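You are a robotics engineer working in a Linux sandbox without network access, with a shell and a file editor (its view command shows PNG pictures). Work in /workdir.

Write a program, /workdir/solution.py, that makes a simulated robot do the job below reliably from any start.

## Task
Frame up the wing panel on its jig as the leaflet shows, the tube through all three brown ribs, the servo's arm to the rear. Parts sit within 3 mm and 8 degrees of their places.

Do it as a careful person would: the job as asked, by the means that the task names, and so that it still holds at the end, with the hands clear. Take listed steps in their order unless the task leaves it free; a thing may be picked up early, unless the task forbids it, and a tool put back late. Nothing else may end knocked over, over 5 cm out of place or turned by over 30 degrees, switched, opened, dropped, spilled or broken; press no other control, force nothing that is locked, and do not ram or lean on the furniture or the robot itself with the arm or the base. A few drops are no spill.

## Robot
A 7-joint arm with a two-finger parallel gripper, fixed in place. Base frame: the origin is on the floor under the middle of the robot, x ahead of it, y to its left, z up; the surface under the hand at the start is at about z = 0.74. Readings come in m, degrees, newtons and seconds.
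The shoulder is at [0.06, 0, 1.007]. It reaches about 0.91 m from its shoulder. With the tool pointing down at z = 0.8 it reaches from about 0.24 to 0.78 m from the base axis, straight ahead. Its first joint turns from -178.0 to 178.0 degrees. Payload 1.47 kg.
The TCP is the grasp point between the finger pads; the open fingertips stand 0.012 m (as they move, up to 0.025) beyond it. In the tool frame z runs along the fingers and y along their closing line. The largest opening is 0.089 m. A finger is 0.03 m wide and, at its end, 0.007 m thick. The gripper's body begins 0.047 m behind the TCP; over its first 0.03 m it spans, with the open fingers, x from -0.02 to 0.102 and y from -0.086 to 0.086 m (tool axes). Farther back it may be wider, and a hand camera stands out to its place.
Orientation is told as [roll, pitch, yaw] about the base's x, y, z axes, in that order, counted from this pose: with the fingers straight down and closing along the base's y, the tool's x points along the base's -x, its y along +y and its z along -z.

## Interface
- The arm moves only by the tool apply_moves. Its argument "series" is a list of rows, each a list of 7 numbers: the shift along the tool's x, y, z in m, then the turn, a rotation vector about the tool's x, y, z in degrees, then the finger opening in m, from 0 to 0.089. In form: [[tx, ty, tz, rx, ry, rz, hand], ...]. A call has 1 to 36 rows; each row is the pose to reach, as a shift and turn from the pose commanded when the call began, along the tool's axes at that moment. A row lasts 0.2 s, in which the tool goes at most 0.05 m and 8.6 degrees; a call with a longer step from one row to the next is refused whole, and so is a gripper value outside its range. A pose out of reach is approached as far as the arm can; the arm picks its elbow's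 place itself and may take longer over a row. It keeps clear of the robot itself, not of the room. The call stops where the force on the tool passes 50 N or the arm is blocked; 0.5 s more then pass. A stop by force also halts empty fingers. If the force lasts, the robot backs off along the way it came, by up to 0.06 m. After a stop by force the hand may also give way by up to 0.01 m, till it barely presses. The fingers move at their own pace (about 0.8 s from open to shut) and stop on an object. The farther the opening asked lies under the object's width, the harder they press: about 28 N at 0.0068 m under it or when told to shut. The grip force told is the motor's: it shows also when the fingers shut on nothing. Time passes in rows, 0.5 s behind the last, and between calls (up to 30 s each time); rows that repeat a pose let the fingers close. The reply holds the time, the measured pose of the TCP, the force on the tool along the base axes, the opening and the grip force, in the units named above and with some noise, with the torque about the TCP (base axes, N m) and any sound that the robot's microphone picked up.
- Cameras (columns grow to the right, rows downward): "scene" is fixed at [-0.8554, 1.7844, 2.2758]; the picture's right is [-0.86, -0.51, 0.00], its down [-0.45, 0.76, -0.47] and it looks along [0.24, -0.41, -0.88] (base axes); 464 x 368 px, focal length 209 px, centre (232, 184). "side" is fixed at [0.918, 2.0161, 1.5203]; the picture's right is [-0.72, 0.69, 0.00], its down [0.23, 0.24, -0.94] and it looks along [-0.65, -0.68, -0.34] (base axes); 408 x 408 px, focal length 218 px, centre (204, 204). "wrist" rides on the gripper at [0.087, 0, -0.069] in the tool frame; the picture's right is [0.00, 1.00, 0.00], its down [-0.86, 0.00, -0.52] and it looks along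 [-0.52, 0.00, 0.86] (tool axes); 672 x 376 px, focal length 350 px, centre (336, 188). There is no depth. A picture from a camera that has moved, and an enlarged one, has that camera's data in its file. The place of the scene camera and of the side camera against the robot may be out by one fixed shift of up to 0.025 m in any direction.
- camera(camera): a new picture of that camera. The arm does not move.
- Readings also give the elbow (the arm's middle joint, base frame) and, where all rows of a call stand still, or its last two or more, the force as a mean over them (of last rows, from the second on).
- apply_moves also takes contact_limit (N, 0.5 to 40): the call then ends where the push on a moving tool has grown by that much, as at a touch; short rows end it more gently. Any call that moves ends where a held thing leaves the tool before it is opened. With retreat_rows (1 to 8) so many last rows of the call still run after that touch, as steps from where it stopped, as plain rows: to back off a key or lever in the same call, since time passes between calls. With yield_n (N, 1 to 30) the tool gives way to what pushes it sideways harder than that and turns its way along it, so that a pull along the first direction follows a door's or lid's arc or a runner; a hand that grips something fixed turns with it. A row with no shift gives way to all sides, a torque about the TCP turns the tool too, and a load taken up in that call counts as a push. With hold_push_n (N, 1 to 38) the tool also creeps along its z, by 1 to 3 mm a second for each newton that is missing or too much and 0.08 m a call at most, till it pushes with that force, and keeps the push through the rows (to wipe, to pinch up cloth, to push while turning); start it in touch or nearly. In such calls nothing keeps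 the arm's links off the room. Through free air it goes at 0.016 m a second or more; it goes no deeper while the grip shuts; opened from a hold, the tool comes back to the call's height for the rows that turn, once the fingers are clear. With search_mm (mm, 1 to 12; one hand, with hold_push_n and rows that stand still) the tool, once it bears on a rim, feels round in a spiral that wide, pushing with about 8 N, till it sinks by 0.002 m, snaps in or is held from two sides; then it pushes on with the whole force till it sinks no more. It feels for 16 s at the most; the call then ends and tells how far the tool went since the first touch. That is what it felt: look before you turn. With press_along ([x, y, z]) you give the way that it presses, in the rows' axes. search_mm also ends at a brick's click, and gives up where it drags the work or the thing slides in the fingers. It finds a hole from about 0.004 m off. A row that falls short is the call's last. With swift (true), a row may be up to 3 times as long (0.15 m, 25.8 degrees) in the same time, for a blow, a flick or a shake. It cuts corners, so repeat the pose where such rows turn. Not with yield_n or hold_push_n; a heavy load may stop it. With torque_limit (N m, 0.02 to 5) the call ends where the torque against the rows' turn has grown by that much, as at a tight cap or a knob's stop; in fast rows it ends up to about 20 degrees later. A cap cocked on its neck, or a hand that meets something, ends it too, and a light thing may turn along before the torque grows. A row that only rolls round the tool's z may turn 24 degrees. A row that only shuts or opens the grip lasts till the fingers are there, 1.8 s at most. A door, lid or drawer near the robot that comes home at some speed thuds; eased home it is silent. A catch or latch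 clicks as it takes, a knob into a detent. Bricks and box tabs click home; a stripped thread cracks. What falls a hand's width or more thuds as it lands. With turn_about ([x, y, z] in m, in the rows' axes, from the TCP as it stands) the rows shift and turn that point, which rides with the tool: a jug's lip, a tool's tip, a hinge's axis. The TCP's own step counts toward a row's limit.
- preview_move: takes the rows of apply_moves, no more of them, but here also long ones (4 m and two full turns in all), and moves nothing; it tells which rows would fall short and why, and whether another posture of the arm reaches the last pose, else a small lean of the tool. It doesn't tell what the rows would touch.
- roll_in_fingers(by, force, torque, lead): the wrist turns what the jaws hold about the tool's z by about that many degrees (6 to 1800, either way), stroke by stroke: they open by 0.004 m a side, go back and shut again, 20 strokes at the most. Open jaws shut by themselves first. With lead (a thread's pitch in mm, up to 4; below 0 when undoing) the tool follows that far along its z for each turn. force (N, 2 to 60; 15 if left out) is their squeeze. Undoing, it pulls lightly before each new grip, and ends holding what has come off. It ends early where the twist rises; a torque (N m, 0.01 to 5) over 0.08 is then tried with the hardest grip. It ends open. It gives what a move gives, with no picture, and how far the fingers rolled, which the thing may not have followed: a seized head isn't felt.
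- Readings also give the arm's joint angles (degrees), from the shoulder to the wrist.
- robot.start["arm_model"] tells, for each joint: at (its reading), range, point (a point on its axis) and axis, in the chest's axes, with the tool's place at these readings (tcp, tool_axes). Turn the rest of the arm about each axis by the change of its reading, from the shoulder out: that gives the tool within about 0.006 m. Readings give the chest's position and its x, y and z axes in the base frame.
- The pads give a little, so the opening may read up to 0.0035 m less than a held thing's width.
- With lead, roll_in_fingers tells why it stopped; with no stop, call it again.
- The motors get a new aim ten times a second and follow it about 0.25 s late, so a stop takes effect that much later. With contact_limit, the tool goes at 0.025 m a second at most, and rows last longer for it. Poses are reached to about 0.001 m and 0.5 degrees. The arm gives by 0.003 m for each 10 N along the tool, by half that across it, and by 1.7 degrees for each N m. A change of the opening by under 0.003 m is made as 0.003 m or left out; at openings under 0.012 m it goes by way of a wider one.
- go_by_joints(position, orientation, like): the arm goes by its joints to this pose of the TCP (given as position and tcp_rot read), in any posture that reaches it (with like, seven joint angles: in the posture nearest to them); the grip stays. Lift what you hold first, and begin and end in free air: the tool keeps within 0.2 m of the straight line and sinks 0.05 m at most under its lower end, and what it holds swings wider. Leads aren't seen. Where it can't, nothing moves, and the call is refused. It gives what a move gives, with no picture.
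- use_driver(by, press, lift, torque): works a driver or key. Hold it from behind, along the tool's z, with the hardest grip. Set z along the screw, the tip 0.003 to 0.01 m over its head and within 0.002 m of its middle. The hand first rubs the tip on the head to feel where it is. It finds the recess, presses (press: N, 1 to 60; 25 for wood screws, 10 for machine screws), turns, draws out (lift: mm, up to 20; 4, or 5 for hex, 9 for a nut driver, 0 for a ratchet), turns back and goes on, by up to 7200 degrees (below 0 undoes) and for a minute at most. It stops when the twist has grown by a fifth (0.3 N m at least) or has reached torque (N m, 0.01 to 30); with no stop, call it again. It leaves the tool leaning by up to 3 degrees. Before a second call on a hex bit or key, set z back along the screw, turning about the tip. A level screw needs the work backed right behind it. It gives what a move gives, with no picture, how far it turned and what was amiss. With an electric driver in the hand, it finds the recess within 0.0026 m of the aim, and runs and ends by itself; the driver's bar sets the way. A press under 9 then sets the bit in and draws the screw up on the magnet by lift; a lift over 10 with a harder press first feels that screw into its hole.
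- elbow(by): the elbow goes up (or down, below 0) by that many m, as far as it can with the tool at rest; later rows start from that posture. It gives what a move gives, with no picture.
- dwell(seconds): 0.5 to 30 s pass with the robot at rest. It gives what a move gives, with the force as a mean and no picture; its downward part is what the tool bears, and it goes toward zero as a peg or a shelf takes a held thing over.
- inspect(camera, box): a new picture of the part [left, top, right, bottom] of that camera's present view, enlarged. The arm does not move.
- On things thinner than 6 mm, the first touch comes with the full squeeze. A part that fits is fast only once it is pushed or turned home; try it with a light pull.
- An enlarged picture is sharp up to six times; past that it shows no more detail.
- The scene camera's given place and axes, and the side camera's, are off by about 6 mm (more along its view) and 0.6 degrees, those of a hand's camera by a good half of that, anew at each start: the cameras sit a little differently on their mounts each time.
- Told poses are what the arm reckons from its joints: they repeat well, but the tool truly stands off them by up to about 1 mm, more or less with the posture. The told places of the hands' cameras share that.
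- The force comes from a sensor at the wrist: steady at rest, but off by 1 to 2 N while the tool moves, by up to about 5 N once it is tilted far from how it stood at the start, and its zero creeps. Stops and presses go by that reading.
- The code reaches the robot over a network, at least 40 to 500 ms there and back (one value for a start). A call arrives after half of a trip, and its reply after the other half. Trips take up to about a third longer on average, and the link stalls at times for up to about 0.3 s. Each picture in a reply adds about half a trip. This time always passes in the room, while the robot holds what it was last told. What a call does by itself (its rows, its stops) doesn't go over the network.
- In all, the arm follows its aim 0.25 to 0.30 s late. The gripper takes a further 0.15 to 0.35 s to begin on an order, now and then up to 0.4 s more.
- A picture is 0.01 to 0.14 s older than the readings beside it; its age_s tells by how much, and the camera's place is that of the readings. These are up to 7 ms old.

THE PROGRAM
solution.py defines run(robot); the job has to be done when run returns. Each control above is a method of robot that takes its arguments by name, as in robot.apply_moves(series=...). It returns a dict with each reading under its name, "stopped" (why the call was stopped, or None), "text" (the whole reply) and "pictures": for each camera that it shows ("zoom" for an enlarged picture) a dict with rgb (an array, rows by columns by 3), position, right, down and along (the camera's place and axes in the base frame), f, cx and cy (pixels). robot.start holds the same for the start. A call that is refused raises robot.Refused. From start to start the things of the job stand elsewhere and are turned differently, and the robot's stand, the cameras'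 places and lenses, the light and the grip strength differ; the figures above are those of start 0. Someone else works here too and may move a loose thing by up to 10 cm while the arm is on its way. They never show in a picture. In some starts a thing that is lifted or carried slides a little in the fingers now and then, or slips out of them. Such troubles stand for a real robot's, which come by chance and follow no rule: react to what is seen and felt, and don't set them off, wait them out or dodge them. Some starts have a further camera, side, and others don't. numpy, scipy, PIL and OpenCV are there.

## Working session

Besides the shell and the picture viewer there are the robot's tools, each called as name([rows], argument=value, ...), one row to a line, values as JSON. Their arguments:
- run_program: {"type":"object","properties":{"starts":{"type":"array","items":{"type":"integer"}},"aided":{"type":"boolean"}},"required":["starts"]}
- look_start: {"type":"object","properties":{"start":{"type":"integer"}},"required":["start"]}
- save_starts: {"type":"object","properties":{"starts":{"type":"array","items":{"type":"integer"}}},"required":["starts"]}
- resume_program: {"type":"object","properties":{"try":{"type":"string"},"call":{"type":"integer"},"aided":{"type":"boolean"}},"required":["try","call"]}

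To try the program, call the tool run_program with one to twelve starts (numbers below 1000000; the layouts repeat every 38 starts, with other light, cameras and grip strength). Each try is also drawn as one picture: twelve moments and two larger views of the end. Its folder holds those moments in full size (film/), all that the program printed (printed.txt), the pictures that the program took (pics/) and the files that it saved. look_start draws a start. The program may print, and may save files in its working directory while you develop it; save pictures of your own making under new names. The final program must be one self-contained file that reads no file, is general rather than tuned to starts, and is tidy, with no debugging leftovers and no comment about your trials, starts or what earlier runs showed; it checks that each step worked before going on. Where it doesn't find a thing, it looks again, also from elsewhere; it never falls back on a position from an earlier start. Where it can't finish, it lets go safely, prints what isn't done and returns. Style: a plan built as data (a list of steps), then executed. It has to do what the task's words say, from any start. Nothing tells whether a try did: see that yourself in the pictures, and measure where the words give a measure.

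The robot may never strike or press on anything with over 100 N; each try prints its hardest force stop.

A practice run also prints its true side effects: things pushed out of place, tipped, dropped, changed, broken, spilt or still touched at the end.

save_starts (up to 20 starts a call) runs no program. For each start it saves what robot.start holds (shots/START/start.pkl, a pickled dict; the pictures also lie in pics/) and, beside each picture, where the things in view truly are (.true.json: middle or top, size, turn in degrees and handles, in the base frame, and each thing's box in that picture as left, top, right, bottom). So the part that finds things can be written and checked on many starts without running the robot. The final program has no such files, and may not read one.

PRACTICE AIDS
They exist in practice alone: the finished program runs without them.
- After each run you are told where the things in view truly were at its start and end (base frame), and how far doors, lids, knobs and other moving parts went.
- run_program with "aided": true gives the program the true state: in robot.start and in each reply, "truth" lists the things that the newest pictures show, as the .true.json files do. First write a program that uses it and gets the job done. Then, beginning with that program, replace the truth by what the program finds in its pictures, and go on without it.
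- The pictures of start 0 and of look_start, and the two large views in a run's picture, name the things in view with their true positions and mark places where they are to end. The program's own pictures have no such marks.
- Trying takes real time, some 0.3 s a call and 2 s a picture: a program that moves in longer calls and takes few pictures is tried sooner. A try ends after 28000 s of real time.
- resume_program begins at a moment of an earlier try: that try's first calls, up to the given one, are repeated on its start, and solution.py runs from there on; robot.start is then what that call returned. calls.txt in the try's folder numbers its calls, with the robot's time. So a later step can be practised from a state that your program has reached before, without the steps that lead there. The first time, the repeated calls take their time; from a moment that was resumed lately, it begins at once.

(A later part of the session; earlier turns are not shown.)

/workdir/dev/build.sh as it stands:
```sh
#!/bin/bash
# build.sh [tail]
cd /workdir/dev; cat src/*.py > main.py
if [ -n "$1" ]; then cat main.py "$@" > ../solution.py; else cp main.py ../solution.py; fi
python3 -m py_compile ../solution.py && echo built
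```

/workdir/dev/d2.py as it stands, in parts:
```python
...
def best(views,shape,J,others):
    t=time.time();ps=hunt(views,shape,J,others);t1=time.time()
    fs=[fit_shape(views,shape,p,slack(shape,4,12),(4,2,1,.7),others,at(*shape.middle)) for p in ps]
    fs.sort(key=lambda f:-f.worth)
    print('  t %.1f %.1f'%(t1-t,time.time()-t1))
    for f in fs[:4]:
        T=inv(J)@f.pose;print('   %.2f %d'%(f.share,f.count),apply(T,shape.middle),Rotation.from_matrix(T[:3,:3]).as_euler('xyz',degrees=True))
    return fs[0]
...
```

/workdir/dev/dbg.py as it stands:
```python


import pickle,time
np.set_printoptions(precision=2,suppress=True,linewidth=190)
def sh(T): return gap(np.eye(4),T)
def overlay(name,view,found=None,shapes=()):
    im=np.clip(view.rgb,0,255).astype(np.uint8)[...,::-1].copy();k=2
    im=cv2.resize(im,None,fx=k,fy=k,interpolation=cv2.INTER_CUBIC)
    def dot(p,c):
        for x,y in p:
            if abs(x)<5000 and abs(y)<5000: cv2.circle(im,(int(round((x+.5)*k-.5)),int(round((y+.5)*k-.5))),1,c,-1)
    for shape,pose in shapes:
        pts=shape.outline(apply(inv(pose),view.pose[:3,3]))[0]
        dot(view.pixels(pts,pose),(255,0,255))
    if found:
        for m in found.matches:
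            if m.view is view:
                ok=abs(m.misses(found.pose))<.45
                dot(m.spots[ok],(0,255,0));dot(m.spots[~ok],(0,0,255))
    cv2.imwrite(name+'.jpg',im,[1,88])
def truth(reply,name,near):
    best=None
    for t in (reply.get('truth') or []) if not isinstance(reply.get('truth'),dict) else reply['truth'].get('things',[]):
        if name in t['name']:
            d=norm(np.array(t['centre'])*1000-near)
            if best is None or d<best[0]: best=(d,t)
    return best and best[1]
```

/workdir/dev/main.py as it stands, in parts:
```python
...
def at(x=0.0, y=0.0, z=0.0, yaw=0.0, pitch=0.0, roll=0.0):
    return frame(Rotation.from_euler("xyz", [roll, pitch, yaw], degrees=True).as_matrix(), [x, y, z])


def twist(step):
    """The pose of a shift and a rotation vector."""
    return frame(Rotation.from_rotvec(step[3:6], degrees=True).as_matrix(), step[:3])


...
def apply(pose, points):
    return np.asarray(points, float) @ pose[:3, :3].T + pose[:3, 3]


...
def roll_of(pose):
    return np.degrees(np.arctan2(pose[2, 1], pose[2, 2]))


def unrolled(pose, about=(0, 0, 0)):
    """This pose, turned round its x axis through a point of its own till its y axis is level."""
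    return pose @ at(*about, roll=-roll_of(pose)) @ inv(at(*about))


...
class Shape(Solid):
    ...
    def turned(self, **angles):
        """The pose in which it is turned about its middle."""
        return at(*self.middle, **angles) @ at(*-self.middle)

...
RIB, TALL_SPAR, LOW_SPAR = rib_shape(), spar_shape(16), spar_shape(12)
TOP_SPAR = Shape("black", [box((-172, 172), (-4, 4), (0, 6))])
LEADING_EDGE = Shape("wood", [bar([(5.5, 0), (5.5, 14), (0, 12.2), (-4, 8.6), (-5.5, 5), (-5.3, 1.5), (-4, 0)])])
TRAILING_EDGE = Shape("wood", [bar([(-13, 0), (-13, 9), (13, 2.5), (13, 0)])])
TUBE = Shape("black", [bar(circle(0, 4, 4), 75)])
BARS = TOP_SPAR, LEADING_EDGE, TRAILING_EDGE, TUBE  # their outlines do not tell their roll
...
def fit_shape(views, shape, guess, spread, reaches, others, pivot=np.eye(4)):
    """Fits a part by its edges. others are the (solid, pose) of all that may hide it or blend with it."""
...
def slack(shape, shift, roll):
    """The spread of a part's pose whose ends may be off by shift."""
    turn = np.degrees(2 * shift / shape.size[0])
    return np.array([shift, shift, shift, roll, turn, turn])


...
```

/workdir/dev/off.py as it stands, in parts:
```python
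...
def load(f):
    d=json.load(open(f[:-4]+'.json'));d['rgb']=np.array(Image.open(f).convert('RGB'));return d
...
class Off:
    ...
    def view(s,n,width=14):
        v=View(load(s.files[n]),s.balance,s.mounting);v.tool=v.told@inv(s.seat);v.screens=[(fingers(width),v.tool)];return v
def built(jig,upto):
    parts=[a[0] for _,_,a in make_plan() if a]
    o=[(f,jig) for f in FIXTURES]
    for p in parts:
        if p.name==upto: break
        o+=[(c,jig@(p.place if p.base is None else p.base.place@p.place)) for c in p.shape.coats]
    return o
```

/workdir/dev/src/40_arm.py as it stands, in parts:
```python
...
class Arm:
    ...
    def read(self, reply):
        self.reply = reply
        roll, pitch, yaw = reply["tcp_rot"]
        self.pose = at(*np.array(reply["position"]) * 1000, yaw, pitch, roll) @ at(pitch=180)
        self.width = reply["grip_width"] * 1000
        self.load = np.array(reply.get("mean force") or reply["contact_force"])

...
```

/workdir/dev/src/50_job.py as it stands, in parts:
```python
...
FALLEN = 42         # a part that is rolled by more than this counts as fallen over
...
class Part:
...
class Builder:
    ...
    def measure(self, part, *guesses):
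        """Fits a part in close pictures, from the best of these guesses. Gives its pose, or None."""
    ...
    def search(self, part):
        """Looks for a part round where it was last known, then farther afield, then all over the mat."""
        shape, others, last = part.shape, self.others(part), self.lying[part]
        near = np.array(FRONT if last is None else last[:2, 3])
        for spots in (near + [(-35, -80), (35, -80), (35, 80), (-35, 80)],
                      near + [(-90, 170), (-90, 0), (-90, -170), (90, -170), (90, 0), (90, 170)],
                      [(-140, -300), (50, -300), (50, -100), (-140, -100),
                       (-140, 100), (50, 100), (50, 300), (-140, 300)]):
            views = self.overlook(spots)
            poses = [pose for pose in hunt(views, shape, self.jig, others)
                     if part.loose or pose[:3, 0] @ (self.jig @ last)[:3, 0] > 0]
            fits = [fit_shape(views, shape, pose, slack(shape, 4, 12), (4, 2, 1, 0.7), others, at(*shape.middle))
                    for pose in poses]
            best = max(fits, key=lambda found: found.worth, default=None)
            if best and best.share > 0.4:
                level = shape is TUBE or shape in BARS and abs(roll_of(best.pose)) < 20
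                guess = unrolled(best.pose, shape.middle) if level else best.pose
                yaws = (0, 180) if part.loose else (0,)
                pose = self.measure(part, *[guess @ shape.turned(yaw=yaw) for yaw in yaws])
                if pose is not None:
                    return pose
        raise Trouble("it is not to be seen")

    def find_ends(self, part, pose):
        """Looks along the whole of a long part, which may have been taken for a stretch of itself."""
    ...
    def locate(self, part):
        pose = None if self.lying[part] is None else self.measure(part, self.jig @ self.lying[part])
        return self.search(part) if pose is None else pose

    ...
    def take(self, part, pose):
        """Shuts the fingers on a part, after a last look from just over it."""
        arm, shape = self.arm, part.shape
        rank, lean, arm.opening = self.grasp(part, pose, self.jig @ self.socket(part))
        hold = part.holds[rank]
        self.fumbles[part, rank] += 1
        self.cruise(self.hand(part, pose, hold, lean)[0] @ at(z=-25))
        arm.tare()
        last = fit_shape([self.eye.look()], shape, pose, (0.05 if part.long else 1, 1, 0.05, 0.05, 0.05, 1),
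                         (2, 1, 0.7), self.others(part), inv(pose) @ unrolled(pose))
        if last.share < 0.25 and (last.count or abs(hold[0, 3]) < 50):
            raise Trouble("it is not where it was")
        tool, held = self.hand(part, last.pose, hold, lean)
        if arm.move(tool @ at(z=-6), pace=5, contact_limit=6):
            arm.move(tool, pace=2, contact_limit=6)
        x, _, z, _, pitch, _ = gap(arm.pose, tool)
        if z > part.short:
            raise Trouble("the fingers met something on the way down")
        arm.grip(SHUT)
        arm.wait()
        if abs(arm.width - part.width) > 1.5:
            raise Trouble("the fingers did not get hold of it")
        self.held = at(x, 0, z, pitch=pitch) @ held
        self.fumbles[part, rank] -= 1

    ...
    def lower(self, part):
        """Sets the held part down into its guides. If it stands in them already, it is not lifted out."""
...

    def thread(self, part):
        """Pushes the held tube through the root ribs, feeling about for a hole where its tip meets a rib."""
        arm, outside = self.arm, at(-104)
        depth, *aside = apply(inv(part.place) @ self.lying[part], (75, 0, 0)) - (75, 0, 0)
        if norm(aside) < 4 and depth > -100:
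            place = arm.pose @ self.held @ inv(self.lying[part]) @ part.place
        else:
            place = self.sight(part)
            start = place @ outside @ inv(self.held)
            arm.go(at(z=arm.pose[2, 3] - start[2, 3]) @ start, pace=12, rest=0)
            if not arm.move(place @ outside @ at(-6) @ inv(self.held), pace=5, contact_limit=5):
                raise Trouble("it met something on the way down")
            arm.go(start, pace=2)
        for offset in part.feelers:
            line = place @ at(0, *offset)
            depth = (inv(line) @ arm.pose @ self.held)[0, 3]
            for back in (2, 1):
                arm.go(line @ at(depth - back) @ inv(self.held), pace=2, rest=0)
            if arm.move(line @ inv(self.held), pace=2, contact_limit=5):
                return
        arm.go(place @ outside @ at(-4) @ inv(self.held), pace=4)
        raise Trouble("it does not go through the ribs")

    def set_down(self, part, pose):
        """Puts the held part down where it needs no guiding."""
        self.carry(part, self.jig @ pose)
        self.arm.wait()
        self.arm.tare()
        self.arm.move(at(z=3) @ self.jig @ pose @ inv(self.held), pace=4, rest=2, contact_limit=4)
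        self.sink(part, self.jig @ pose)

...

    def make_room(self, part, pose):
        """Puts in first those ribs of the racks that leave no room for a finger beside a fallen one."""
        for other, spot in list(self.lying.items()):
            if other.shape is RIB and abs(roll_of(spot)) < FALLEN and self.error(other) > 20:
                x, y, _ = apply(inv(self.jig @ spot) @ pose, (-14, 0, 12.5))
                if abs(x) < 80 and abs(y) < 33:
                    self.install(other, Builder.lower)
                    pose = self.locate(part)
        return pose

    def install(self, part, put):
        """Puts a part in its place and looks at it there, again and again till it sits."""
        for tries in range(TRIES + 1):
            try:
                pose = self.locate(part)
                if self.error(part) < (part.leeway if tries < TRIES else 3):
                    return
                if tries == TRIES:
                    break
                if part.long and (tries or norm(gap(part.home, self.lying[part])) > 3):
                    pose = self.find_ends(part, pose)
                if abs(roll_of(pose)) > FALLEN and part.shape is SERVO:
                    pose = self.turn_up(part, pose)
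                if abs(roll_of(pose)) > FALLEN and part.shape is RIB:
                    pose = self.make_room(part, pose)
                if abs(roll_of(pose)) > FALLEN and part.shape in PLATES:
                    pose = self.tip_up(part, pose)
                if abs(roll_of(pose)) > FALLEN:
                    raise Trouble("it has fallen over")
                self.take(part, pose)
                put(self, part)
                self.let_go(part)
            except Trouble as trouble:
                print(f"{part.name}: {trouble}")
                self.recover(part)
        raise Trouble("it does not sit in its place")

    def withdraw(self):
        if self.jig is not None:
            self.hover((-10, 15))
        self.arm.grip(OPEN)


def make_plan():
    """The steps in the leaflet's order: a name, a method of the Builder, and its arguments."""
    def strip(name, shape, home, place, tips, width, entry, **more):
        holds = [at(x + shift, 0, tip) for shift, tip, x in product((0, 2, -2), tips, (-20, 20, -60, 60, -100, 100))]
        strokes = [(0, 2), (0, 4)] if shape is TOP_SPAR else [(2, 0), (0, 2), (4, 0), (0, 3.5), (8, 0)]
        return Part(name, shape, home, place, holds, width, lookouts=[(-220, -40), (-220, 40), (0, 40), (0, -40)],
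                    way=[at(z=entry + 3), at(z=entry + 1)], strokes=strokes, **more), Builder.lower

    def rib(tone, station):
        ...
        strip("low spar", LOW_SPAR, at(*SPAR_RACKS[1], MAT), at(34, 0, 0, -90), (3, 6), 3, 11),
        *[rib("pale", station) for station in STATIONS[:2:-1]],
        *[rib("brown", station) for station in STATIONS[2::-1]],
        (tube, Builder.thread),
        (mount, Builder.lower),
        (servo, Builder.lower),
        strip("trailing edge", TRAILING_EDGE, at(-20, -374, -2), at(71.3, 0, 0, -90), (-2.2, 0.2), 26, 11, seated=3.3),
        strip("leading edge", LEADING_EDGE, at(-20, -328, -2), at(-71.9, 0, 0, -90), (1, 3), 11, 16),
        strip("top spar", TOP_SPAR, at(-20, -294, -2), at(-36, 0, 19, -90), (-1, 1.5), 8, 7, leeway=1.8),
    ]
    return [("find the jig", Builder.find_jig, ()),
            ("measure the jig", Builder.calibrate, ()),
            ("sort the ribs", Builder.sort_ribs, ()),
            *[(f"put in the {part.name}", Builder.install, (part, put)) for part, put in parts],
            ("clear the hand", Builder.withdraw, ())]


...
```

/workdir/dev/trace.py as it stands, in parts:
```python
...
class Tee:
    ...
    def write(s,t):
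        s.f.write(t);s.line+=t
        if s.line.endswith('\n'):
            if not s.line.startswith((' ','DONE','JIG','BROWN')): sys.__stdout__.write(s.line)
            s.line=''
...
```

```bash
cd /workdir/dev; python3 - <<'E'
def edit(p,pairs):
    s=open(p).read()
    for a,b in pairs:
        assert s.count(a)==1,(a,s.count(a))
        s=s.replace(a,b)
    open(p,'w').write(s)
edit('src/50_job.py',[
('''    def make_room(self, part, pose):
''','''    def roll_over(self, part, pose):
        """Sets the top spar, which lies on its side, down on its rack at such a slant that it falls flat."""
        shape, side, flat = part.shape, 90 * np.sign(roll_of(pose)), at(y=-70) @ part.home
        holds = [shape.turned(roll=-side) @ at(x, 0, 0.5) for x in (-20, -60, 20, 60)]
        task = replace(part, holds=holds, width=6, place=flat @ at(0, -3, 2) @ shape.turned(roll=side - 47))
        self.take(task, pose)
        self.set_down(task, task.place)
        self.let_go(task, 10)
        self.lying[part] = flat
        return self.locate(part)

    def make_room(self, part, pose):
'''),
('''                if abs(roll_of(pose)) > FALLEN and part.shape is RIB:
''','''                if abs(roll_of(pose)) > FALLEN and part.shape is TOP_SPAR:
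                    pose = self.roll_over(part, pose)
                if abs(roll_of(pose)) > FALLEN and part.shape is RIB:
''')])
E
head -1 ../runs/031_start324/log.txt; grep -n "camera" ../runs/031_start324/calls.txt | sed -n '136,146p'
cat > t9.py <<'E'
def restore(robot,line):
    import re
    v=[float(x) for x in re.findall(r'-?\d+\.?\d*',line)]
    r=robot.camera(camera='wrist')
    st=dict(r);st['arm_model']={'point':[[0,0,0],[0.06,0,0]]}
    robot.start=st
    plan=make_plan()
    b=Builder(robot,[a[0] for _,_,a in plan if a])
    b.jig=twist(np.array(v[:6]));b.eye.mounting=twist(np.array(v[6:12]));b.eye.balance=np.array(v[12:])
    b.arm.opening=max(b.arm.width,12)
    return b,[a for _,_,a in plan if a]
def test(robot):
    b,steps=restore(robot,JIGLINE)
    for p,_ in steps[:-1]: b.lying[p]=p.place
    lg=Builder.let_go
    def let_go(self,*a):
        for cam in ('scene','side'):
            try:
                pic=robot.camera(camera=cam)['pictures'][cam]
                d=self.arm.pose[:3,3]/1000-np.array(pic['position']);z=d@pic['along']
                u,w=pic['cx']+pic['f']*(d@pic['right'])/z,pic['cy']+pic['f']*(d@pic['down'])/z
                robot.inspect(camera=cam,box=[int(u-30),int(w-30),int(u+30),int(w+20)])
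            except Exception as e: print('  no',cam,e)
        lg(self,*a)
    Builder.let_go=let_go
    b.install(*steps[-1]);b.withdraw()
E
python3 - <<'E'
import pickle,glob
f=sorted(glob.glob('/workdir/shots/*/start.pkl'))[0];s=pickle.load(open(f,'rb'));print(s['arm_model']['point'][1],s['chest position'])
E
```

```text
JIG [619.11 -39.25 761.39  -0.07   0.04  -0.04] [-3.5   1.54 -6.06  0.09  0.23  0.15] [0.92 0.99 1.1 ]
700:700 978.5 s camera
702:702 981.2 s camera
704:704 982.9 s camera
707:707 986.6 s camera
718:718 1002.2 s camera
720:720 1003.9 s camera
722:722 1006.5 s camera
724:724 1008.2 s camera
727:727 1011.2 s camera
729:729 1012.7 s camera
731:731 1014.8 s camera
[0.06, 0.0, 0.0] [-0.0, 0.0, 1.0071]
```

```bash
cd /workdir/dev; echo "JIGLINE='$(head -1 ../runs/031_start324/log.txt)'" > jl.py; ./build.sh dbg.py trace.py jl.py t9.py
```

```text
built
```

resume_program(try="031_start324", call=720)

```text
start 324: the program ran to its end; ended at 1004 s after 1 calls; force stops 0; side effects: none; picture: runs/034_start324/film.png
truly, at the start (base frame, m): tall slotted spar middle [0.6, -0.266, 0.757], turned 0.0 degrees; low slotted spar middle [0.6, -0.3, 0.755], turned 0.0 degrees; wing rib middle [0.676, 0.224, 0.761], turned -90.0 degrees; carbon joiner tube middle [0.47, 0.07, 0.761], turned -90.0 degrees; servo mount middle [0.413, -0.018, 0.757], turned -176.0 degrees; wing servo middle [0.476, -0.203, 0.764], turned -136.0 degrees; carbon top spar middle [0.6, -0.334, 0.762], turned 0.0 degrees; leading edge strip middle [0.6, -0.368, 0.766], turned 0.0 degrees; trailing edge strip middle [0.6, -0.414, 0.763], turned 0.0 degrees; green kit board middle [0.6, -0.04, 0.751], turned -90.0 degrees; wing jig middle [0.62,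 -0.04, 0.759], turned -90.0 degrees
truly, at the end (base frame, m): tall slotted spar middle [0.583, -0.04, 0.769], turned -90.0 degrees; carbon top spar middle [0.6, -0.309, 0.76], turned -9.0 degrees; leading edge strip middle [0.547, -0.04, 0.768], turned -90.0 degrees; trailing edge strip middle [0.69, -0.04, 0.765], turned -90.0 degrees; green kit board middle [0.6, -0.04, 0.751], turned -90.0 degrees; wing jig middle [0.619, -0.04, 0.759], turned -90.0 degrees
Traceback (most recent call last):
  File "solution.py", line 1468, in run
    try: (globals().get('test') or run0)(robot)
         ~~~~~~~~~~~~~~~~~~~~~~~~~~~~~~~^^^^^^^
  File "solution.py", line 1484, in test
    b,steps=restore(robot,JIGLINE)
            ~~~~~~~^^^^^^^^^^^^^^^
  File "solution.py", line 1479, in restore
    b=Builder(robot,[a[0] for _,_,a in plan if a])
  File "solution.py", line 1442, in init2
    LAST['b']=self;init(self,*a)
                   ~~~~^^^^^^^^^
  File "solution.py", line 782, in __init__
    self.arm = Arm(robot)
               ~~~^^^^^^^
  File "solution.py", line 600, in __init__
    self.read(robot.start)
    ~~~~~~~~~^^^^^^^^^^^^^
  File "solution.py", line 1428, in read2
    rd(self,reply)
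    ~~^^^^^^^^^^^^
  File "solution.py", line 605, in read
    roll, pitch, yaw = reply["tcp_rot"]
                       ~~~~~^^^^^^^^^^^
KeyError: 'tcp_rot'
```

```bash
cd /workdir/dev; sed -i "s/st=dict(r);/st=dict(robot.dwell(seconds=0.5));st['pictures']=r['pictures'];/" t9.py; ./build.sh dbg.py trace.py jl.py t9.py
```

```text
built
```

resume_program(try="031_start324", call=720)

```text
start 324: the program ran to its end; ended at 1312 s after 280 calls; force stops 0; side effects: none; picture: runs/035_start324/film.png
truly, at the start (base frame, m): tall slotted spar middle [0.6, -0.266, 0.757], turned 0.0 degrees; low slotted spar middle [0.6, -0.3, 0.755], turned 0.0 degrees; wing rib middle [0.676, 0.224, 0.761], turned -90.0 degrees; carbon joiner tube middle [0.47, 0.07, 0.761], turned -90.0 degrees; servo mount middle [0.413, -0.018, 0.757], turned -176.0 degrees; wing servo middle [0.476, -0.203, 0.764], turned -136.0 degrees; carbon top spar middle [0.6, -0.334, 0.762], turned 0.0 degrees; leading edge strip middle [0.6, -0.368, 0.766], turned 0.0 degrees; trailing edge strip middle [0.6, -0.414, 0.763], turned 0.0 degrees; green kit board middle [0.6, -0.04, 0.751], turned -90.0 degrees; wing jig middle [0.62, -0.04, 0.759], turned -90.0 degrees
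truly, at the end (base frame, m): tall slotted spar middle [0.583, -0.04, 0.769], turned -90.0 degrees; low slotted spar middle [0.653, -0.04, 0.767], turned -90.0 degrees; root rib middle [0.615, 0.12, 0.773], turned -90.0 degrees; root rib middle [0.615, 0.08, 0.773], turned -90.0 degrees; root rib middle [0.615, 0.04, 0.773], turned -90.0 degrees; wing rib middle [0.615, 0.0, 0.773], turned -90.0 degrees; wing rib middle [0.615, -0.12, 0.773], turned -90.0 degrees; wing rib middle [0.615, -0.16, 0.773], turned -90.0 degrees; wing rib middle [0.615, -0.04, 0.773], turned -90.0 degrees; wing rib middle [0.615, -0.08, 0.773], turned -90.0 degrees; wing rib middle [0.615, -0.2, 0.773], turned -90.0 degrees; carbon joiner tube middle [0.604, 0.1, 0.772], turned -90.0 degrees; servo mount middle [0.618, -0.099, 0.771], turned -91.0 degrees; wing servo middle [0.62, -0.1, 0.779], turned -90.0 degrees; carbon top spar middle [0.603, -0.296, 0.752], turned -10.0 degrees; leading edge strip middle [0.548, -0.04, 0.768], turned -90.0 degrees
top spar: the fingers did not get hold of it
top spar: it is not between the fingers
top spar: the fingers did not get hold of it
top spar: the fingers did not get hold of it
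top spar: the fingers did not get hold of it
top spar: the fingers did not get hold of it
Traceback (most recent call last):
  File "solution.py", line 1468, in run
    try: (globals().get('test') or run0)(robot)
         ~~~~~~~~~~~~~~~~~~~~~~~~~~~~~~~^^^^^^^
  File "solution.py", line 1497, in test
    b.install(*steps[-1]);b.withdraw()
    ~~~~~~~~~^^^^^^^^^^^^
  File "solution.py", line 1438, in g
    r=f(self,*a,**k);after(self,r,*a);return r
  File "solution.py", line 1290, in install
    raise Trouble("it does not sit in its place")
<run_path>.Trouble: it does not sit in its place
```

```bash
cd /workdir/runs/035_start324; grep -v "fit\[search\] 0.[4-6]" log.txt | cut -c1-150 | head -130; ls pics | grep -v wrist | tr '\n' ' '
```

```text
   fit[measure] n5 0.00 0 [-0.  0.  0. -0.  0.  0.] 
   fit[search] 0.86 439 [ -43.41 -264.96   -4.75    7.76   -1.09   -8.95]
   fit[search] 0.86 442 [ -58.04 -264.8    -4.4   -35.23   -0.97   -8.91]
   fit[search] 0.85 435 [ -57.59 -262.73   -5.02    7.71   -1.09   -8.96]
   fit[search] 0.88 440 [   6.16 -275.01    1.54 -141.61   -1.02   -8.93]
   fit[search] 0.87 427 [  42.62 -276.93   -2.54   38.76   -1.     -8.92]
   fit[search] 0.89 456 [ -76.61 -262.68   -1.77  -75.89   -1.01   -8.89]
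   fit[search] 0.90 455 [ -58.74 -265.48   -1.42  -75.94   -1.     -8.88]
   fit[search] 0.81 403 [ -66.9  -265.3    -0.87  -93.72   -0.58   -8.73]
   fit[search] 0.78 386 [   8.21 -270.53    2.56  122.26   -1.2    -8.97]
   fit[measure] n13 0.58 144 [-0.01 -0.77  0.75 -0.    0.24 -0.17] 
   AT top spar t 1037 err 263.9 [ -58.79 -264.96   -0.13  -75.95   -1.11   -9.19] 
   fit[measure] n21 0.72 179 [ 1.18  0.37 -0.17 -0.   -0.15  0.13] 
   fit[measure] n21 0.73 181 [-4.79  0.36 -0.16 -0.   -0.14  0.14] 
   fit[measure] n21 0.65 168 [-1.32  0.31 -0.18 -0.   -0.13  0.2 ] 
   fit[measure] n21 0.69 158 [ 0.01  0.34 -0.12 -0.   -0.11  0.16] 
   fit[measure] n21 0.64 166 [ 4.57  0.33 -0.18 -0.   -0.13  0.21] 
   fit[measure] n21 0.68 151 [ 0.01  0.37 -0.12 -0.   -0.12  0.16] 
   fit[measure] n21 0.60 165 [ 0.01  0.26 -0.19 -0.   -0.14  0.15] 
   GRASP [-20.    2.5   3. ] yaw 0 (0, 17)
   fit[take] n22 0.58 90 [-0.    0.01  0.06  0.02  0.02 -0.  ] 
    tips c [ -38.09 -266.17    3.32] F [ 0.   0.2 -0.1] w 16.8 
    tips c [ -38.04 -264.28   -3.08] F [ 0.  -0.2  0. ] w 16.8 
top spar: the fingers did not get hold of it
   fit[measure] n28 0.69 166 [-0.64  1.48  1.7  -0.    0.17 -0.41] 
   AT top spar t 1080 err 268.2 [ -19.36 -269.7     0.81  -75.99   -1.38   -9.41] 
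   fit[measure] n36 0.75 180 [ 0.3   0.07 -0.04 -0.    0.19  0.13] 
   fit[measure] n36 0.71 166 [-0.34  0.06 -0.04 -0.    0.19  0.15] 
   fit[measure] n36 0.72 183 [-0.01 -0.02  0.04 -0.    0.21  0.18] 
   fit[measure] n36 0.71 158 [-0.01  0.03 -0.05 -0.    0.19  0.15] 
   fit[measure] n36 0.70 178 [-0.01 -0.04  0.06 -0.    0.21  0.18] 
   fit[measure] n36 0.71 152 [-0.02  0.09 -0.08 -0.    0.22  0.2 ] 
   fit[measure] n36 0.64 172 [-0.01 -0.06  0.05 -0.    0.2   0.15] 
   GRASP [-60.    2.5   3. ] yaw 0 (0, 17)
   fit[take] n37 0.58 88 [ 0.   -0.01 -0.03  0.02  0.05 -0.01] 
    tips c [ -77.29 -257.95    2.65] F [0.2 0.2 0.1] w 15.6 
    tips c [ -77.8  -255.44   -4.02] F [ 0.  -0.1  0.2] w 15.6 
    tips   [ -77.77 -255.68   -2.16] F [0.01 0.1  0.24] w 0.0 
top spar: it is not between the fingers
   fit[measure] n43 0.27 57 [  6.01 -17.22   4.01  -0.    -0.06  -0.55] 
   fit[search] 0.87 451 [  12.05 -260.66   -6.28  118.64   -0.3    -9.23]
   fit[search] 0.90 469 [  -6.73 -260.5   -12.5     4.17   -0.24   -9.23]
   fit[search] 0.89 466 [ -54.09 -252.79  -12.7     4.6    -0.25   -9.23]
   fit[search] 0.90 468 [  -5.3  -257.47   -7.75  101.15   -0.18   -9.2 ]
   fit[search] 0.90 468 [  -5.35 -257.45   -7.76  101.07   -0.17   -9.2 ]
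   fit[search] 0.90 468 [   8.58 -265.68   -8.87  -78.93   -0.17   -9.2 ]
   fit[search] 0.89 461 [ -61.79 -254.28   -9.08  -78.91   -0.15   -9.2 ]
   fit[search] 0.90 466 [ -60.98 -254.4    -9.08  -79.07   -0.17   -9.2 ]
   fit[search] 0.87 454 [ -67.44 -254.4    -8.22  -96.49   -0.12   -9.17]
   fit[measure] n51 0.61 164 [-5.31  0.45 -0.3  -0.    0.24  0.18] 
   AT top spar t 1140 err 262.2 [ -10.21 -256.45   -6.85  101.19   -0.38   -8.98] 
   fit[measure] n59 0.69 179 [-1.06  0.17 -0.   -0.   -0.1  -0.14] 
   fit[measure] n59 0.63 158 [-2.4   0.    0.08 -0.   -0.04 -0.02] 
   fit[measure] n59 0.67 173 [ 5.04  0.29 -0.06 -0.   -0.16 -0.26] 
   fit[measure] n59 0.62 149 [-1.22 -0.04  0.1  -0.   -0.04 -0.03] 
   fit[measure] n59 0.64 175 [ 0.01  0.4  -0.12 -0.   -0.19 -0.35] 
   fit[measure] n59 0.62 143 [-1.04 -0.02  0.1  -0.   -0.03  0.03] 
   fit[measure] n59 0.62 179 [ 0.02  0.66 -0.25 -0.   -0.27 -0.47] 
   GRASP [60.  -2.5  3. ] yaw 0 (0, 11)
   fit[take] n60 0.54 82 [-0.   -0.06 -0.37  0.02 -0.22  0.05] 
    tips c [  42.1  -268.44   -4.  ] F [-0.6  0.3  0.1] w 10.8 
    tips c [  42.75 -267.4    -9.89] F [-0.4  0.3  0.1] w 10.8 
top spar: the fingers did not get hold of it
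   fit[measure] n66 0.70 176 [-0.43 -1.58 -1.7  -0.   -0.27 -0.03] 
   AT top spar t 1184 err 259.0 [ -16.25 -253.74   -6.33  101.1    -0.19   -9.47] 
   fit[measure] n74 0.67 170 [-0.   -0.13 -0.02 -0.    0.1   0.13] 
   fit[measure] n74 0.68 171 [-5.9  -0.1  -0.04 -0.    0.09  0.09] 
   fit[measure] n74 0.67 170 [ 5.97 -0.15 -0.02 -0.    0.1   0.14] 
   fit[measure] n74 0.61 145 [-3.4  -0.1  -0.01 -0.    0.12  0.23] 
   fit[measure] n74 0.65 177 [ 0.06  0.34 -0.25 -0.   -0.11 -0.31] 
   fit[measure] n74 0.61 139 [-1.41 -0.15 -0.03 -0.    0.12  0.25] 
   fit[measure] n74 0.62 173 [ 0.    0.32 -0.24 -0.   -0.1  -0.24] 
   GRASP [60.  -2.5  3. ] yaw 0 (0, 11)
   fit[take] n75 0.42 64 [-0.   -0.01 -0.11  0.02 -0.54  0.12] 
    tips c [  42.68 -267.16   -5.02] F [-0.1 -0.1 -0.1] w 11.3 
    tips c [  41.98 -265.96  -10.12] F [-0.4  0.2  0.6] w 11.3 
top spar: the fingers did not get hold of it
   fit[measure] n81 0.72 182 [-0.1  -0.23 -0.67 -0.   -0.23 -0.09] 
   AT top spar t 1226 err 258.2 [ -16.22 -252.95   -6.02  101.12   -0.14   -9.63] 
   fit[measure] n89 0.67 167 [-0.42 -0.48  0.14 -0.    0.07  0.17] 
   fit[measure] n89 0.65 163 [-6.62 -0.71  0.25 -0.    0.17  0.38] 
   fit[measure] n89 0.69 180 [-0.   -0.15 -0.03 -0.   -0.06 -0.08] 
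   fit[measure] n89 0.69 163 [-0.63 -0.25  0.   -0.   -0.07 -0.11] 
   fit[measure] n89 0.66 179 [-0.01 -0.16 -0.03 -0.   -0.07 -0.15] 
   fit[measure] n89 0.69 156 [-0.12 -0.29  0.02 -0.   -0.07 -0.03] 
   fit[measure] n89 0.63 177 [-0.   -0.16 -0.03 -0.   -0.06 -0.1 ] 
   GRASP [20.  -2.5  3. ] yaw 0 (0, 11)
   fit[take] n90 0.46 71 [-0.    0.04  0.19  0.02 -0.42  0.09] 
    tips c [  -3.17 -258.62   -4.13] F [-0.1 -0.1 -0.4] w 11.3 
    tips c [  -2.95 -258.21  -10.15] F [-0.1 -0.4  0. ] w 11.3 
top spar: the fingers did not get hold of it
   fit[measure] n96 0.67 170 [-0.01 -0.98  0.04 -0.    0.08  0.  ] 
   AT top spar t 1269 err 256.9 [ -21.93 -252.05   -5.74  101.06   -0.11   -9.72] 
   fit[measure] n104 0.64 161 [ 0.76 -0.16  0.24 -0.    0.23  0.32] 
   fit[measure] n104 0.64 161 [-5.22 -0.17  0.25 -0.    0.23  0.32] 
   fit[measure] n104 0.66 172 [-0.    0.35  0.01 -0.    0.03 -0.08] 
   fit[measure] n104 0.69 167 [-4.96  0.35  0.01 -0.    0.03 -0.05] 
   fit[measure] n104 0.63 170 [ 0.66  0.35  0.01 -0.    0.02 -0.1 ] 
   fit[measure] n104 0.59 134 [-1.01 -0.11  0.2  -0.    0.26  0.42] 
   fit[measure] n104 0.62 174 [-0.    0.4  -0.   -0.    0.02 -0.07] 
   GRASP [-20.   -2.5   3. ] yaw 0 (0, 11)
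   fit[take] n105 0.51 79 [-0.    0.   -0.02  0.02 -0.14  0.03] 
    tips c [ -30.41 -254.13   -2.96] F [-0.1  0.   0. ] w 11.3 
    tips c [ -31.07 -253.06   -9.99] F [-0.2 -0.3 -0.1] w 11.3 
top spar: the fingers did not get hold of it
   fit[measure] n111 0.65 170 [-5.85 -0.81  0.3  -0.    0.23  0.61] 
   AT top spar t 1312 err 258.2 [ -16.53 -252.94   -6.59  101.12   -0.67   -9.51] 
Traceback (most recent call last):
  File "solution.py", line 1468, in run
    try: (globals().get('test') or run0)(robot)
         ~~~~~~~~~~~~~~~~~~~~~~~~~~~~~~~^^^^^^^
  File "solution.py", line 1497, in test
    b.install(*steps[-1]);b.withdraw()
    ~~~~~~~~~^^^^^^^^^^^^
  File "solution.py", line 1438, in g
    r=f(self,*a,**k);after(self,r,*a);return r
  File "solution.py", line 1290, in install
    raise Trouble("it does not sit in its place")
<run_path>.Trouble: it does not sit in its place

1008_scene.json 1008_scene.png 1009_zoom.json 1009_zoom.png 1010_side.json 1010_side.png 1011_zoom.json 1011_zoom.png 1047_scene.json 1047_scene.png 1048_zoom.json 1048_zoom.png 1049_side.json 1049_side.png 1050_zoom.json 1050_zoom.png 835_scene.json 835_scene.png 836_zoom.json 836_zoom.png 837_side.json 837_side.png 838_zoom.json 838_zoom.png 873_scene.json 873_scene.png 874_zoom.json 874_zoom.png 875_side.json 875_side.png 876_zoom.json 876_zoom.png 930_scene.json 930_scene.png 931_zoom.json 931_zoom.png 932_side.json 932_side.png 933_zoom.json 933_zoom.png 969_scene.json 969_scene.png 970_zoom.json 970_zoom.png 971_side.json 971_side.png 972_zoom.json 972_zoom.png 
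```

```bash
cd /workdir/dev; cat off.py; cat h3.py | head -30; grep -h "w [5-9]\.[0-9] " ../runs/031*/log.txt | grep part | awk '{for(i=1;i<=NF;i++) if($i=="w") print $(i+1)}' | sort -n | uniq -c | tr '\n' ';'; python3 - <<'E'
import cv2,numpy as np
ims=[cv2.resize(cv2.imread(f'/workdir/runs/035_start324/pics/{n}_zoom.png'),(600,500)) for n in (836,838)]
cv2.imwrite('/tmp/m.jpg',np.hstack(ims),[1,90])
E
```

```text
import json,glob,os,sys
from PIL import Image
exec(open('/workdir/dev/main.py').read());exec(open('/workdir/dev/dbg.py').read())
def pics(run,cam='wrist'):
    return sorted(glob.glob(f'/workdir/runs/{run}/pics/*_{cam}.png'),key=lambda f:int(os.path.basename(f).split('_')[0]))
def load(f):
    d=json.load(open(f[:-4]+'.json'));d['rgb']=np.array(Image.open(f).convert('RGB'));return d
import re
class Off:
    def __init__(s,run):
        s.run=run;s.files=pics(run)
        l=[l for l in open(f'/workdir/runs/{run}/log.txt') if l.startswith('JIG')][0]
        n=np.array([float(x) for x in re.findall(r'-?\d+\.?\d*',l)])
        s.jig,s.mounting,s.balance=twist(n[:6]),twist(n[6:12]),n[12:]
        s.seat=frame(Rotation.from_matrix(np.transpose([(0,1,0),(-0.857,0,-0.515),(-0.515,0,0.857)])).as_matrix(),(87,0,-69))
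    def view(s,n,width=14):
        v=View(load(s.files[n]),s.balance,s.mounting);v.tool=v.told@inv(s.seat);v.screens=[(fingers(width),v.tool)];return v
def built(jig,upto):
    parts=[a[0] for _,_,a in make_plan() if a]
    o=[(f,jig) for f in FIXTURES]
    for p in parts:
        if p.name==upto: break
        o+=[(c,jig@(p.place if p.base is None else p.base.place@p.place)) for c in p.shape.coats]
    return o
exec(open('/workdir/dev/off.py').read())
def nums(s): return [float(x) for x in re.findall(r'-?\d+\.?\d*',s)]
for st in (307,311,310,309,313,314,308,316):
    run=f'030_start{st}';o=Off(run);L=open(f'/workdir/runs/{run}/log.txt').read().split('\n')
    i=[k for k,l in enumerate(L) if l.startswith('   AT top spar')][0]
    k=[k for k in range(i,len(L)) if 'fit[sight]' in L[k]][0];n=int(re.search(r' n(\d+)',L[k])[1])
    print(run,len(o.files),L[k][:70],[l for l in L[k:] if l.startswith('   AT')][0][28:70])
    oth=built(o.jig,'top spar')
    for m in range(n-5,n+6):
        if m>=len(o.files): break
        v=o.view(m,14);t=inv(o.jig)@v.tool
        if t[1,3]<-270 and abs(heading(t))<10: continue
        f=fit_jig([v],o.jig,oth+[(TOP_SPAR,o.jig@at(-36,0,19,-90))])
        ny=sum((abs(apply(frame(inv(o.jig)[:3,:3]@v.pose[:3,:3],0),np.c_[q.normals,0*q.scales]))[:,1]>.5).sum() for q in f.matches)
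        print('  ',m,t[:3,3].round(),round(heading(t)),'%.2f %d ny %d'%(f.share,f.count,ny),gap(o.jig,f.pose)[:3])
     33 5.4;     30 5.5;     44 5.6;     16 7.5;      6 7.6;     10 7.7;     68 7.9;     11 8.0;     54 8.2;
```

View /tmp/m.jpg

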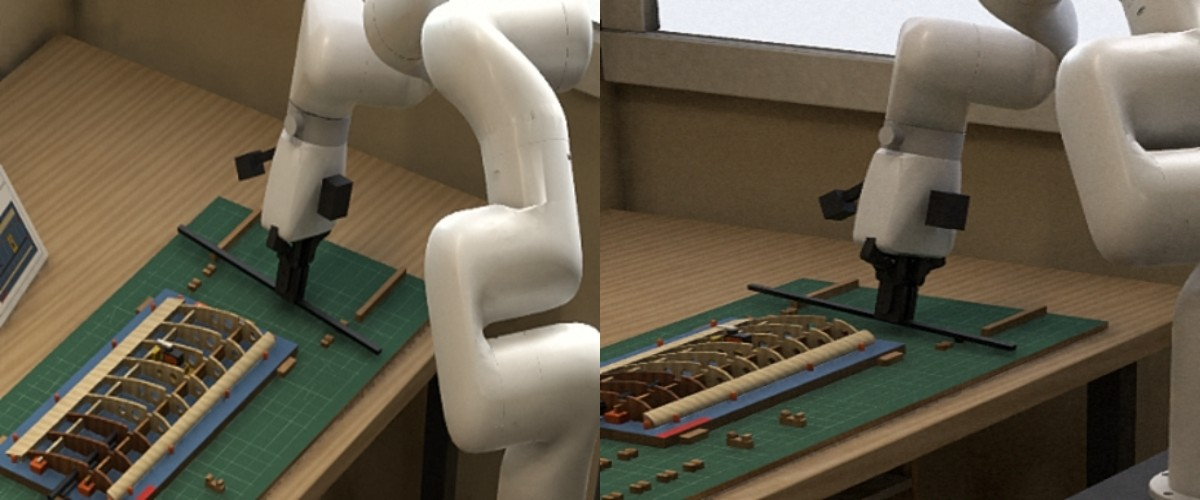

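```bash
cd /workdir/dev; sed -i 's/(p.place if p.base is None else p.base.place@p.place)/p.place/' off.py; cat > h4.py <<'E'
exec(open('/workdir/dev/off.py').read())
def P(x,y,z,r,p,w): return at(x,y,z,w,p,r)
o=Off('031_start324');oth=built(o.jig,'top spar')
for ns,pose in (((160,161,162,163),P(-17.75,-266.35,0.7,92.21,-0.7,-8.93)),((148,149,150,151),P(4.88,-269.97,1.33,92.22,-0.69,-8.94))):
    views=[o.view(n,12) for n in ns]
    for roll in (0,90):
        g=unrolled(o.jig@pose,TOP_SPAR.middle)@TOP_SPAR.turned(roll=roll)
        f=fit_shape(views,TOP_SPAR,g,slack(TOP_SPAR,2.5,0.01),(4,2,1,.7),oth,at(*TOP_SPAR.middle))
        print(ns,roll,'%.2f'%f.share,f.count,apply(inv(o.jig)@f.pose,TOP_SPAR.middle))
# upright spar in its rack
views=[o.view(n,12) for n in (135,136,137,138)]
for roll in (0,90):
    g=o.jig@at(-20,-294,-2)@TOP_SPAR.turned(roll=roll)
    f=fit_shape(views,TOP_SPAR,g,slack(TOP_SPAR,2.5,0.01),(4,2,1,.7),oth,at(*TOP_SPAR.middle))
    print(roll,'%.2f'%f.share,f.count,apply(inv(o.jig)@f.pose,TOP_SPAR.middle))
E
python3 h4.py
```

```text
(160, 161, 162, 163) 0 0.97 256 [ -19.48 -269.1    -2.16]
(160, 161, 162, 163) 90 0.82 212 [ -18.55 -268.88   -0.86]
(148, 149, 150, 151) 0 0.92 242 [   3.8  -272.7    -1.85]
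(148, 149, 150, 151) 90 0.75 202 [  -0.75 -271.59   -0.62]
0 0.95 244 [ -19.91 -293.76   -0.1 ]
90 0.81 209 [ -19.77 -293.26    0.61]
```

```bash
cd /workdir/dev; python3 - <<'E'
import re
def edit(p,pairs):
    s=open(p).read()
    for a,b in pairs:
        assert s.count(a)==1,(a,s.count(a))
        s=s.replace(a,b)
    open(p,'w').write(s)
s=open('src/50_job.py').read()
i=s.index('    def roll_over(');j=s.index('    def make_room(')
open('src/50_job.py','w').write(s[:i]+s[j:])
edit('src/50_job.py',[
('''                if abs(roll_of(pose)) > FALLEN and part.shape is TOP_SPAR:
                    pose = self.roll_over(part, pose)
''',''),
('''                level = shape is TUBE or shape in BARS and abs(roll_of(best.pose)) < 20
                guess = unrolled(best.pose, shape.middle) if level else best.pose
                yaws = (0, 180) if part.loose else (0,)
                pose = self.measure(part, *[guess @ shape.turned(yaw=yaw) for yaw in yaws])
''','''                guesses = [unrolled(best.pose, shape.middle) if shape in BARS else best.pose]
                if part.loose:
                    guesses.append(best.pose @ shape.turned(yaw=180))
                if shape in (LEADING_EDGE, TRAILING_EDGE) and abs(roll_of(best.pose)) > 20:
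                    guesses.append(best.pose)
                pose = self.measure(part, *guesses)
'''),
('''        if abs(arm.width - part.width) > 1.5:
''','''        if abs(arm.width - part.width) > (2.8 if shape is TOP_SPAR else 1.5):
'''),
('''    def thread(self, part):
''','''    def lay(self, part):
        """Lowers the top spar. If the grip tells that it is on its side, it is first let fall flat on its rack."""
        if self.arm.width > 6.8:
            return self.lower(part)
        flat = at(y=-70) @ part.home
        self.set_down(part, flat @ at(0, -3, 2) @ part.shape.turned(roll=-50))
        self.lying[part], self.held = flat, None

    def thread(self, part):
'''),
('''        strokes = [(0, 2), (0, 4)] if shape is TOP_SPAR else [(2, 0), (0, 2), (4, 0), (0, 3.5), (8, 0)]
        return Part(name, shape, home, place, holds, width, lookouts=[(-220, -40), (-220, 40), (0, 40), (0, -40)],
                    way=[at(z=entry + 3), at(z=entry + 1)], strokes=strokes, **more), Builder.lower
''','''        return Part(name, shape, home, place, holds, width, lookouts=[(-220, -40), (-220, 40), (0, 40), (0, -40)],
                    way=[at(z=entry + 3), at(z=entry + 1)], strokes=strokes, **more), put
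'''),
('''    def strip(name, shape, home, place, tips, width, entry, **more):
''','''    def strip(name, shape, home, place, tips, width, entry, put=Builder.lower,
              strokes=((2, 0), (0, 2), (4, 0), (0, 3.5), (8, 0)), **more):
'''),
('''(-1, 1.5), 8, 7, leeway=1.8),''','''(-1, 1.5), 8, 7,
              put=Builder.lay, strokes=[(0, 2), (0, 4)], leeway=1.8),'''),
])
E
cat > t9.py <<'E'
def restore(robot,line):
    import re
    v=[float(x) for x in re.findall(r'-?\d+\.?\d*',line)]
    r=robot.camera(camera='wrist')
    st=dict(robot.dwell(seconds=0.5));st['pictures']=r['pictures'];st['arm_model']={'point':[[0,0,0],[0.06,0,0]]}
    robot.start=st
    plan=make_plan()
    b=Builder(robot,[a[0] for _,_,a in plan if a])
    b.jig=twist(np.array(v[:6]));b.eye.mounting=twist(np.array(v[6:12]));b.eye.balance=np.array(v[12:])
    b.arm.opening=max(b.arm.width,12)
    return b,[a for _,_,a in plan if a]
def test(robot):
    b,steps=restore(robot,JIGLINE)
    for p,_ in steps[:-1]: b.lying[p]=p.place
    p=steps[-1][0]
    b.take(p,b.find_ends(p,b.locate(p)))
    print('width',b.arm.width)
    flat=at(y=-70)@p.home
    b.set_down(p,flat@at(0,-3,2)@p.shape.turned(roll=-64))
    b.lying[p],b.held=flat,None
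    b.let_go(p)
    print('toppled')
    b.install(*steps[-1]);b.withdraw()
E
./build.sh dbg.py trace.py jl.py t9.py
```

```text
built
```

resume_program(try="031_start324", call=720)

```text
start 324: the program ran to its end; ended at 1193 s after 148 calls; force stops 0; side effects: none; picture: runs/036_start324/film.png
truly, at the start (base frame, m): tall slotted spar middle [0.6, -0.266, 0.757], turned 0.0 degrees; low slotted spar middle [0.6, -0.3, 0.755], turned 0.0 degrees; wing rib middle [0.676, 0.224, 0.761], turned -90.0 degrees; carbon joiner tube middle [0.47, 0.07, 0.761], turned -90.0 degrees; servo mount middle [0.413, -0.018, 0.757], turned -176.0 degrees; wing servo middle [0.476, -0.203, 0.764], turned -136.0 degrees; carbon top spar middle [0.6, -0.334, 0.762], turned 0.0 degrees; leading edge strip middle [0.6, -0.368, 0.766], turned 0.0 degrees; trailing edge strip middle [0.6, -0.414, 0.763], turned 0.0 degrees; green kit board middle [0.6, -0.04, 0.751], turned -90.0 degrees; wing jig middle [0.62, -0.04, 0.759], turned -90.0 degrees
truly, at the end (base frame, m): tall slotted spar middle [0.583, -0.04, 0.769], turned -90.0 degrees; low slotted spar middle [0.653, -0.04, 0.767], turned -90.0 degrees; root rib middle [0.615, 0.12, 0.773], turned -90.0 degrees; root rib middle [0.615, 0.08, 0.773], turned -90.0 degrees; root rib middle [0.615, 0.04, 0.773], turned -90.0 degrees; wing rib middle [0.615, 0.0, 0.773], turned -90.0 degrees; wing rib middle [0.615, -0.12, 0.773], turned -90.0 degrees; wing rib middle [0.615, -0.16, 0.773], turned -90.0 degrees; wing rib middle [0.615, -0.04, 0.773], turned -90.0 degrees; wing rib middle [0.615, -0.08, 0.773], turned -90.0 degrees; wing rib middle [0.615, -0.2, 0.773], turned -90.0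 degrees; carbon joiner tube middle [0.604, 0.1, 0.772], turned -90.0 degrees; servo mount middle [0.618, -0.099, 0.771], turned -91.0 degrees; wing servo middle [0.62, -0.1, 0.779], turned -90.0 degrees; carbon top spar middle [0.583, -0.039, 0.783], turned -90.0 degrees; leading edge strip middle [0.547, -0.04, 0.768], turned -90.0 degrees
width 7.9
toppled
```

```bash
cd /workdir/runs/036_start324; grep -v "fit\[search\]" log.txt | grep -v "^    part   " | cut -c1-150 | head -90; grep -c swing joints.txt; ls pics | grep -v wrist
```

```text
   fit[measure] n5 0.00 0 [-0.  0.  0. -0.  0.  0.] 
   fit[measure] n13 0.93 234 [ 1.85 -0.33 -1.73  0.   -0.15 -0.03] 
   AT top spar t 1037 err 277.8 [   7.25 -273.51   -3.23    0.06   -1.15   -9.07] 
   fit[measure] n21 0.95 243 [-1.37  0.05  0.61  0.    0.01  0.02] 
   fit[measure] n21 0.93 223 [ 0.66  0.07  0.65  0.   -0.08  0.04] 
   fit[measure] n21 0.95 243 [4.61 0.05 0.61 0.   0.   0.02] 
   fit[measure] n21 0.92 216 [ 1.57  0.07  0.66  0.   -0.13  0.05] 
   fit[measure] n21 0.89 239 [ 1.92  0.06  0.64  0.   -0.06  0.04] 
   fit[measure] n21 0.92 203 [ 2.15  0.09  0.66  0.   -0.14  0.04] 
   fit[measure] n21 0.83 233 [ 0.    0.05  0.61  0.   -0.05  0.03] 
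   GRASP [-20.   0.  -1.] yaw 0 (0, 19)
   fit[take] n22 0.75 116 [ 0.    0.19 -0.01 -0.02 -0.01  0.01] 
    tips c [ -38.9  -265.64    0.14] F [ 0.  -0.4  0.2] w 18.7 
    tips c [ -39.2  -266.14   -5.86] F [-0.1 -0.1  0.4] w 18.7 
width 7.9
    part c [ -20.02 -369.98    9.36] F [-0.63 -0.73  0.79] w 7.9 stopped in row 12: the force on the tool changed by as much 
   SINK 7.1
toppled
   fit[measure] n26 0.00 0 [ 0.  0.  0. -0.  0.  0.] 
   fit[measure] n34 0.65 162 [ 0.    0.01  0.16 -0.   -0.08 -0.08] 
   AT top spar t 1115 err 378.2 [ -58.28 -376.95   -2.49    0.07   -0.38    1.4 ] 
   fit[measure] n42 0.89 221 [-0.04  0.04 -0.9  -0.    0.7   0.11] 
   fit[measure] n42 0.90 213 [ 0.08  0.06 -0.95 -0.    0.41  0.06] 
   fit[measure] n42 0.84 215 [-0.04  0.02 -0.78 -0.    0.67  0.11] 
   fit[measure] n42 0.90 205 [-0.9   0.05 -0.94 -0.    0.33  0.05] 
   fit[measure] n42 0.80 213 [-0.04  0.02 -0.74 -0.    0.65  0.1 ] 
   fit[measure] n42 0.84 185 [-0.48  0.02 -0.9  -0.    0.19  0.04] 
   fit[measure] n42 0.81 224 [-0.03  0.   -0.71 -0.    0.45  0.06] 
   GRASP [-20.   0.  -1.] yaw 0 (0, 19)
   fit[take] n43 0.87 134 [ 0.    0.22 -0.   -0.01 -0.01 -0.11] 
    tips c [ -40.58 -377.14    0.8 ] F [ 0.1 -0.1 -0.1] w 18.7 
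    tips c [ -39.75 -376.02   -3.9 ] F [0.2 0.1 0. ] w 18.7 
   fit[sight] n44 0.81 56 [-0.    0.75  0.   -0.   -0.   -0.07] 
   jig[sight] 1.00 86 [-0.52 -0.   -0.54 -0.    0.    0.01]
    part c [-37.12   0.42  29.09] F [ 0.11  0.1  -0.13] w 7.9 
    part c [-35.87   0.53  26.69] F [0.17 0.09 0.01] w 7.9 
   SINK -1.4
   fit[measure] n48 0.70 151 [-0.95 -0.99 -0.09 -0.    0.23 -0.01] 
   AT top spar t 1186 err 1.5 [-37.09   1.06  19.09  -0.01   0.19 -90.07] [-1.06 -1.09  0.09 -0.01  0.19 -0.07]
DONE top spar t 1186 real 294
2
```

```bash
cd /workdir/dev; python3 - <<'E'
s=open('t9.py').read()
i=s.index("    b.take(p,b.find_ends")
s=s[:i]+'''    for roll,y in ((-58,-60),(-60,-75),(-57,-50)):
        pose=b.locate(p)
        if roll==-58: pose=b.find_ends(p,pose)
        b.take(p,pose)
        print('width',b.arm.width)
        if b.arm.width<7: break
        flat=at(y=y)@p.home
        b.set_down(p,flat@at(0,-3,2)@p.shape.turned(roll=roll))
        b.lying[p],b.held=flat,None
        b.let_go(p,10)
        print('toppled')
    else: return
    b.lay(p);b.let_go(p)
    b.install(*steps[-1]);b.withdraw()
'''
open('t9.py','w').write(s)
E
./build.sh dbg.py trace.py jl.py t9.py
```

```text
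built
```

resume_program(try="031_start324", call=720)

```text
start 324: the program ran to its end; ended at 1173 s after 137 calls; force stops 0; side effects: none; picture: runs/037_start324/film.png
truly, at the start (base frame, m): tall slotted spar middle [0.6, -0.266, 0.757], turned 0.0 degrees; low slotted spar middle [0.6, -0.3, 0.755], turned 0.0 degrees; wing rib middle [0.676, 0.224, 0.761], turned -90.0 degrees; carbon joiner tube middle [0.47, 0.07, 0.761], turned -90.0 degrees; servo mount middle [0.413, -0.018, 0.757], turned -176.0 degrees; wing servo middle [0.476, -0.203, 0.764], turned -136.0 degrees; carbon top spar middle [0.6, -0.334, 0.762], turned 0.0 degrees; leading edge strip middle [0.6, -0.368, 0.766], turned 0.0 degrees; trailing edge strip middle [0.6, -0.414, 0.763], turned 0.0 degrees; green kit board middle [0.6, -0.04, 0.751], turned -90.0 degrees; wing jig middle [0.62, -0.04, 0.759], turned -90.0 degrees
truly, at the end (base frame, m): carbon top spar middle [0.6, -0.393, 0.763], turned 0.0 degrees; leading edge strip middle [0.547, -0.04, 0.768], turned -90.0 degrees; trailing edge strip middle [0.69, -0.04, 0.765], turned -90.0 degrees; green kit board middle [0.6, -0.04, 0.751], turned -90.0 degrees; wing jig middle [0.619, -0.04, 0.759], turned -90.0 degrees
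width 7.9
toppled
Traceback (most recent call last):
  File "solution.py", line 1466, in run
    try: (globals().get('test') or run0)(robot)
         ~~~~~~~~~~~~~~~~~~~~~~~~~~~~~~~^^^^^^^
  File "solution.py", line 1486, in test
    pose=b.locate(p)
  File "solution.py", line 1436, in g
    r=f(self,*a,**k);after(self,r,*a);return r
  File "solution.py", line 980, in locate
    return self.search(part) if pose is None else pose
           ~~~~~~~~~~~^^^^^^
  File "solution.py", line 964, in search
    raise Trouble("it is not to be seen")
<run_path>.Trouble: it is not to be seen
```

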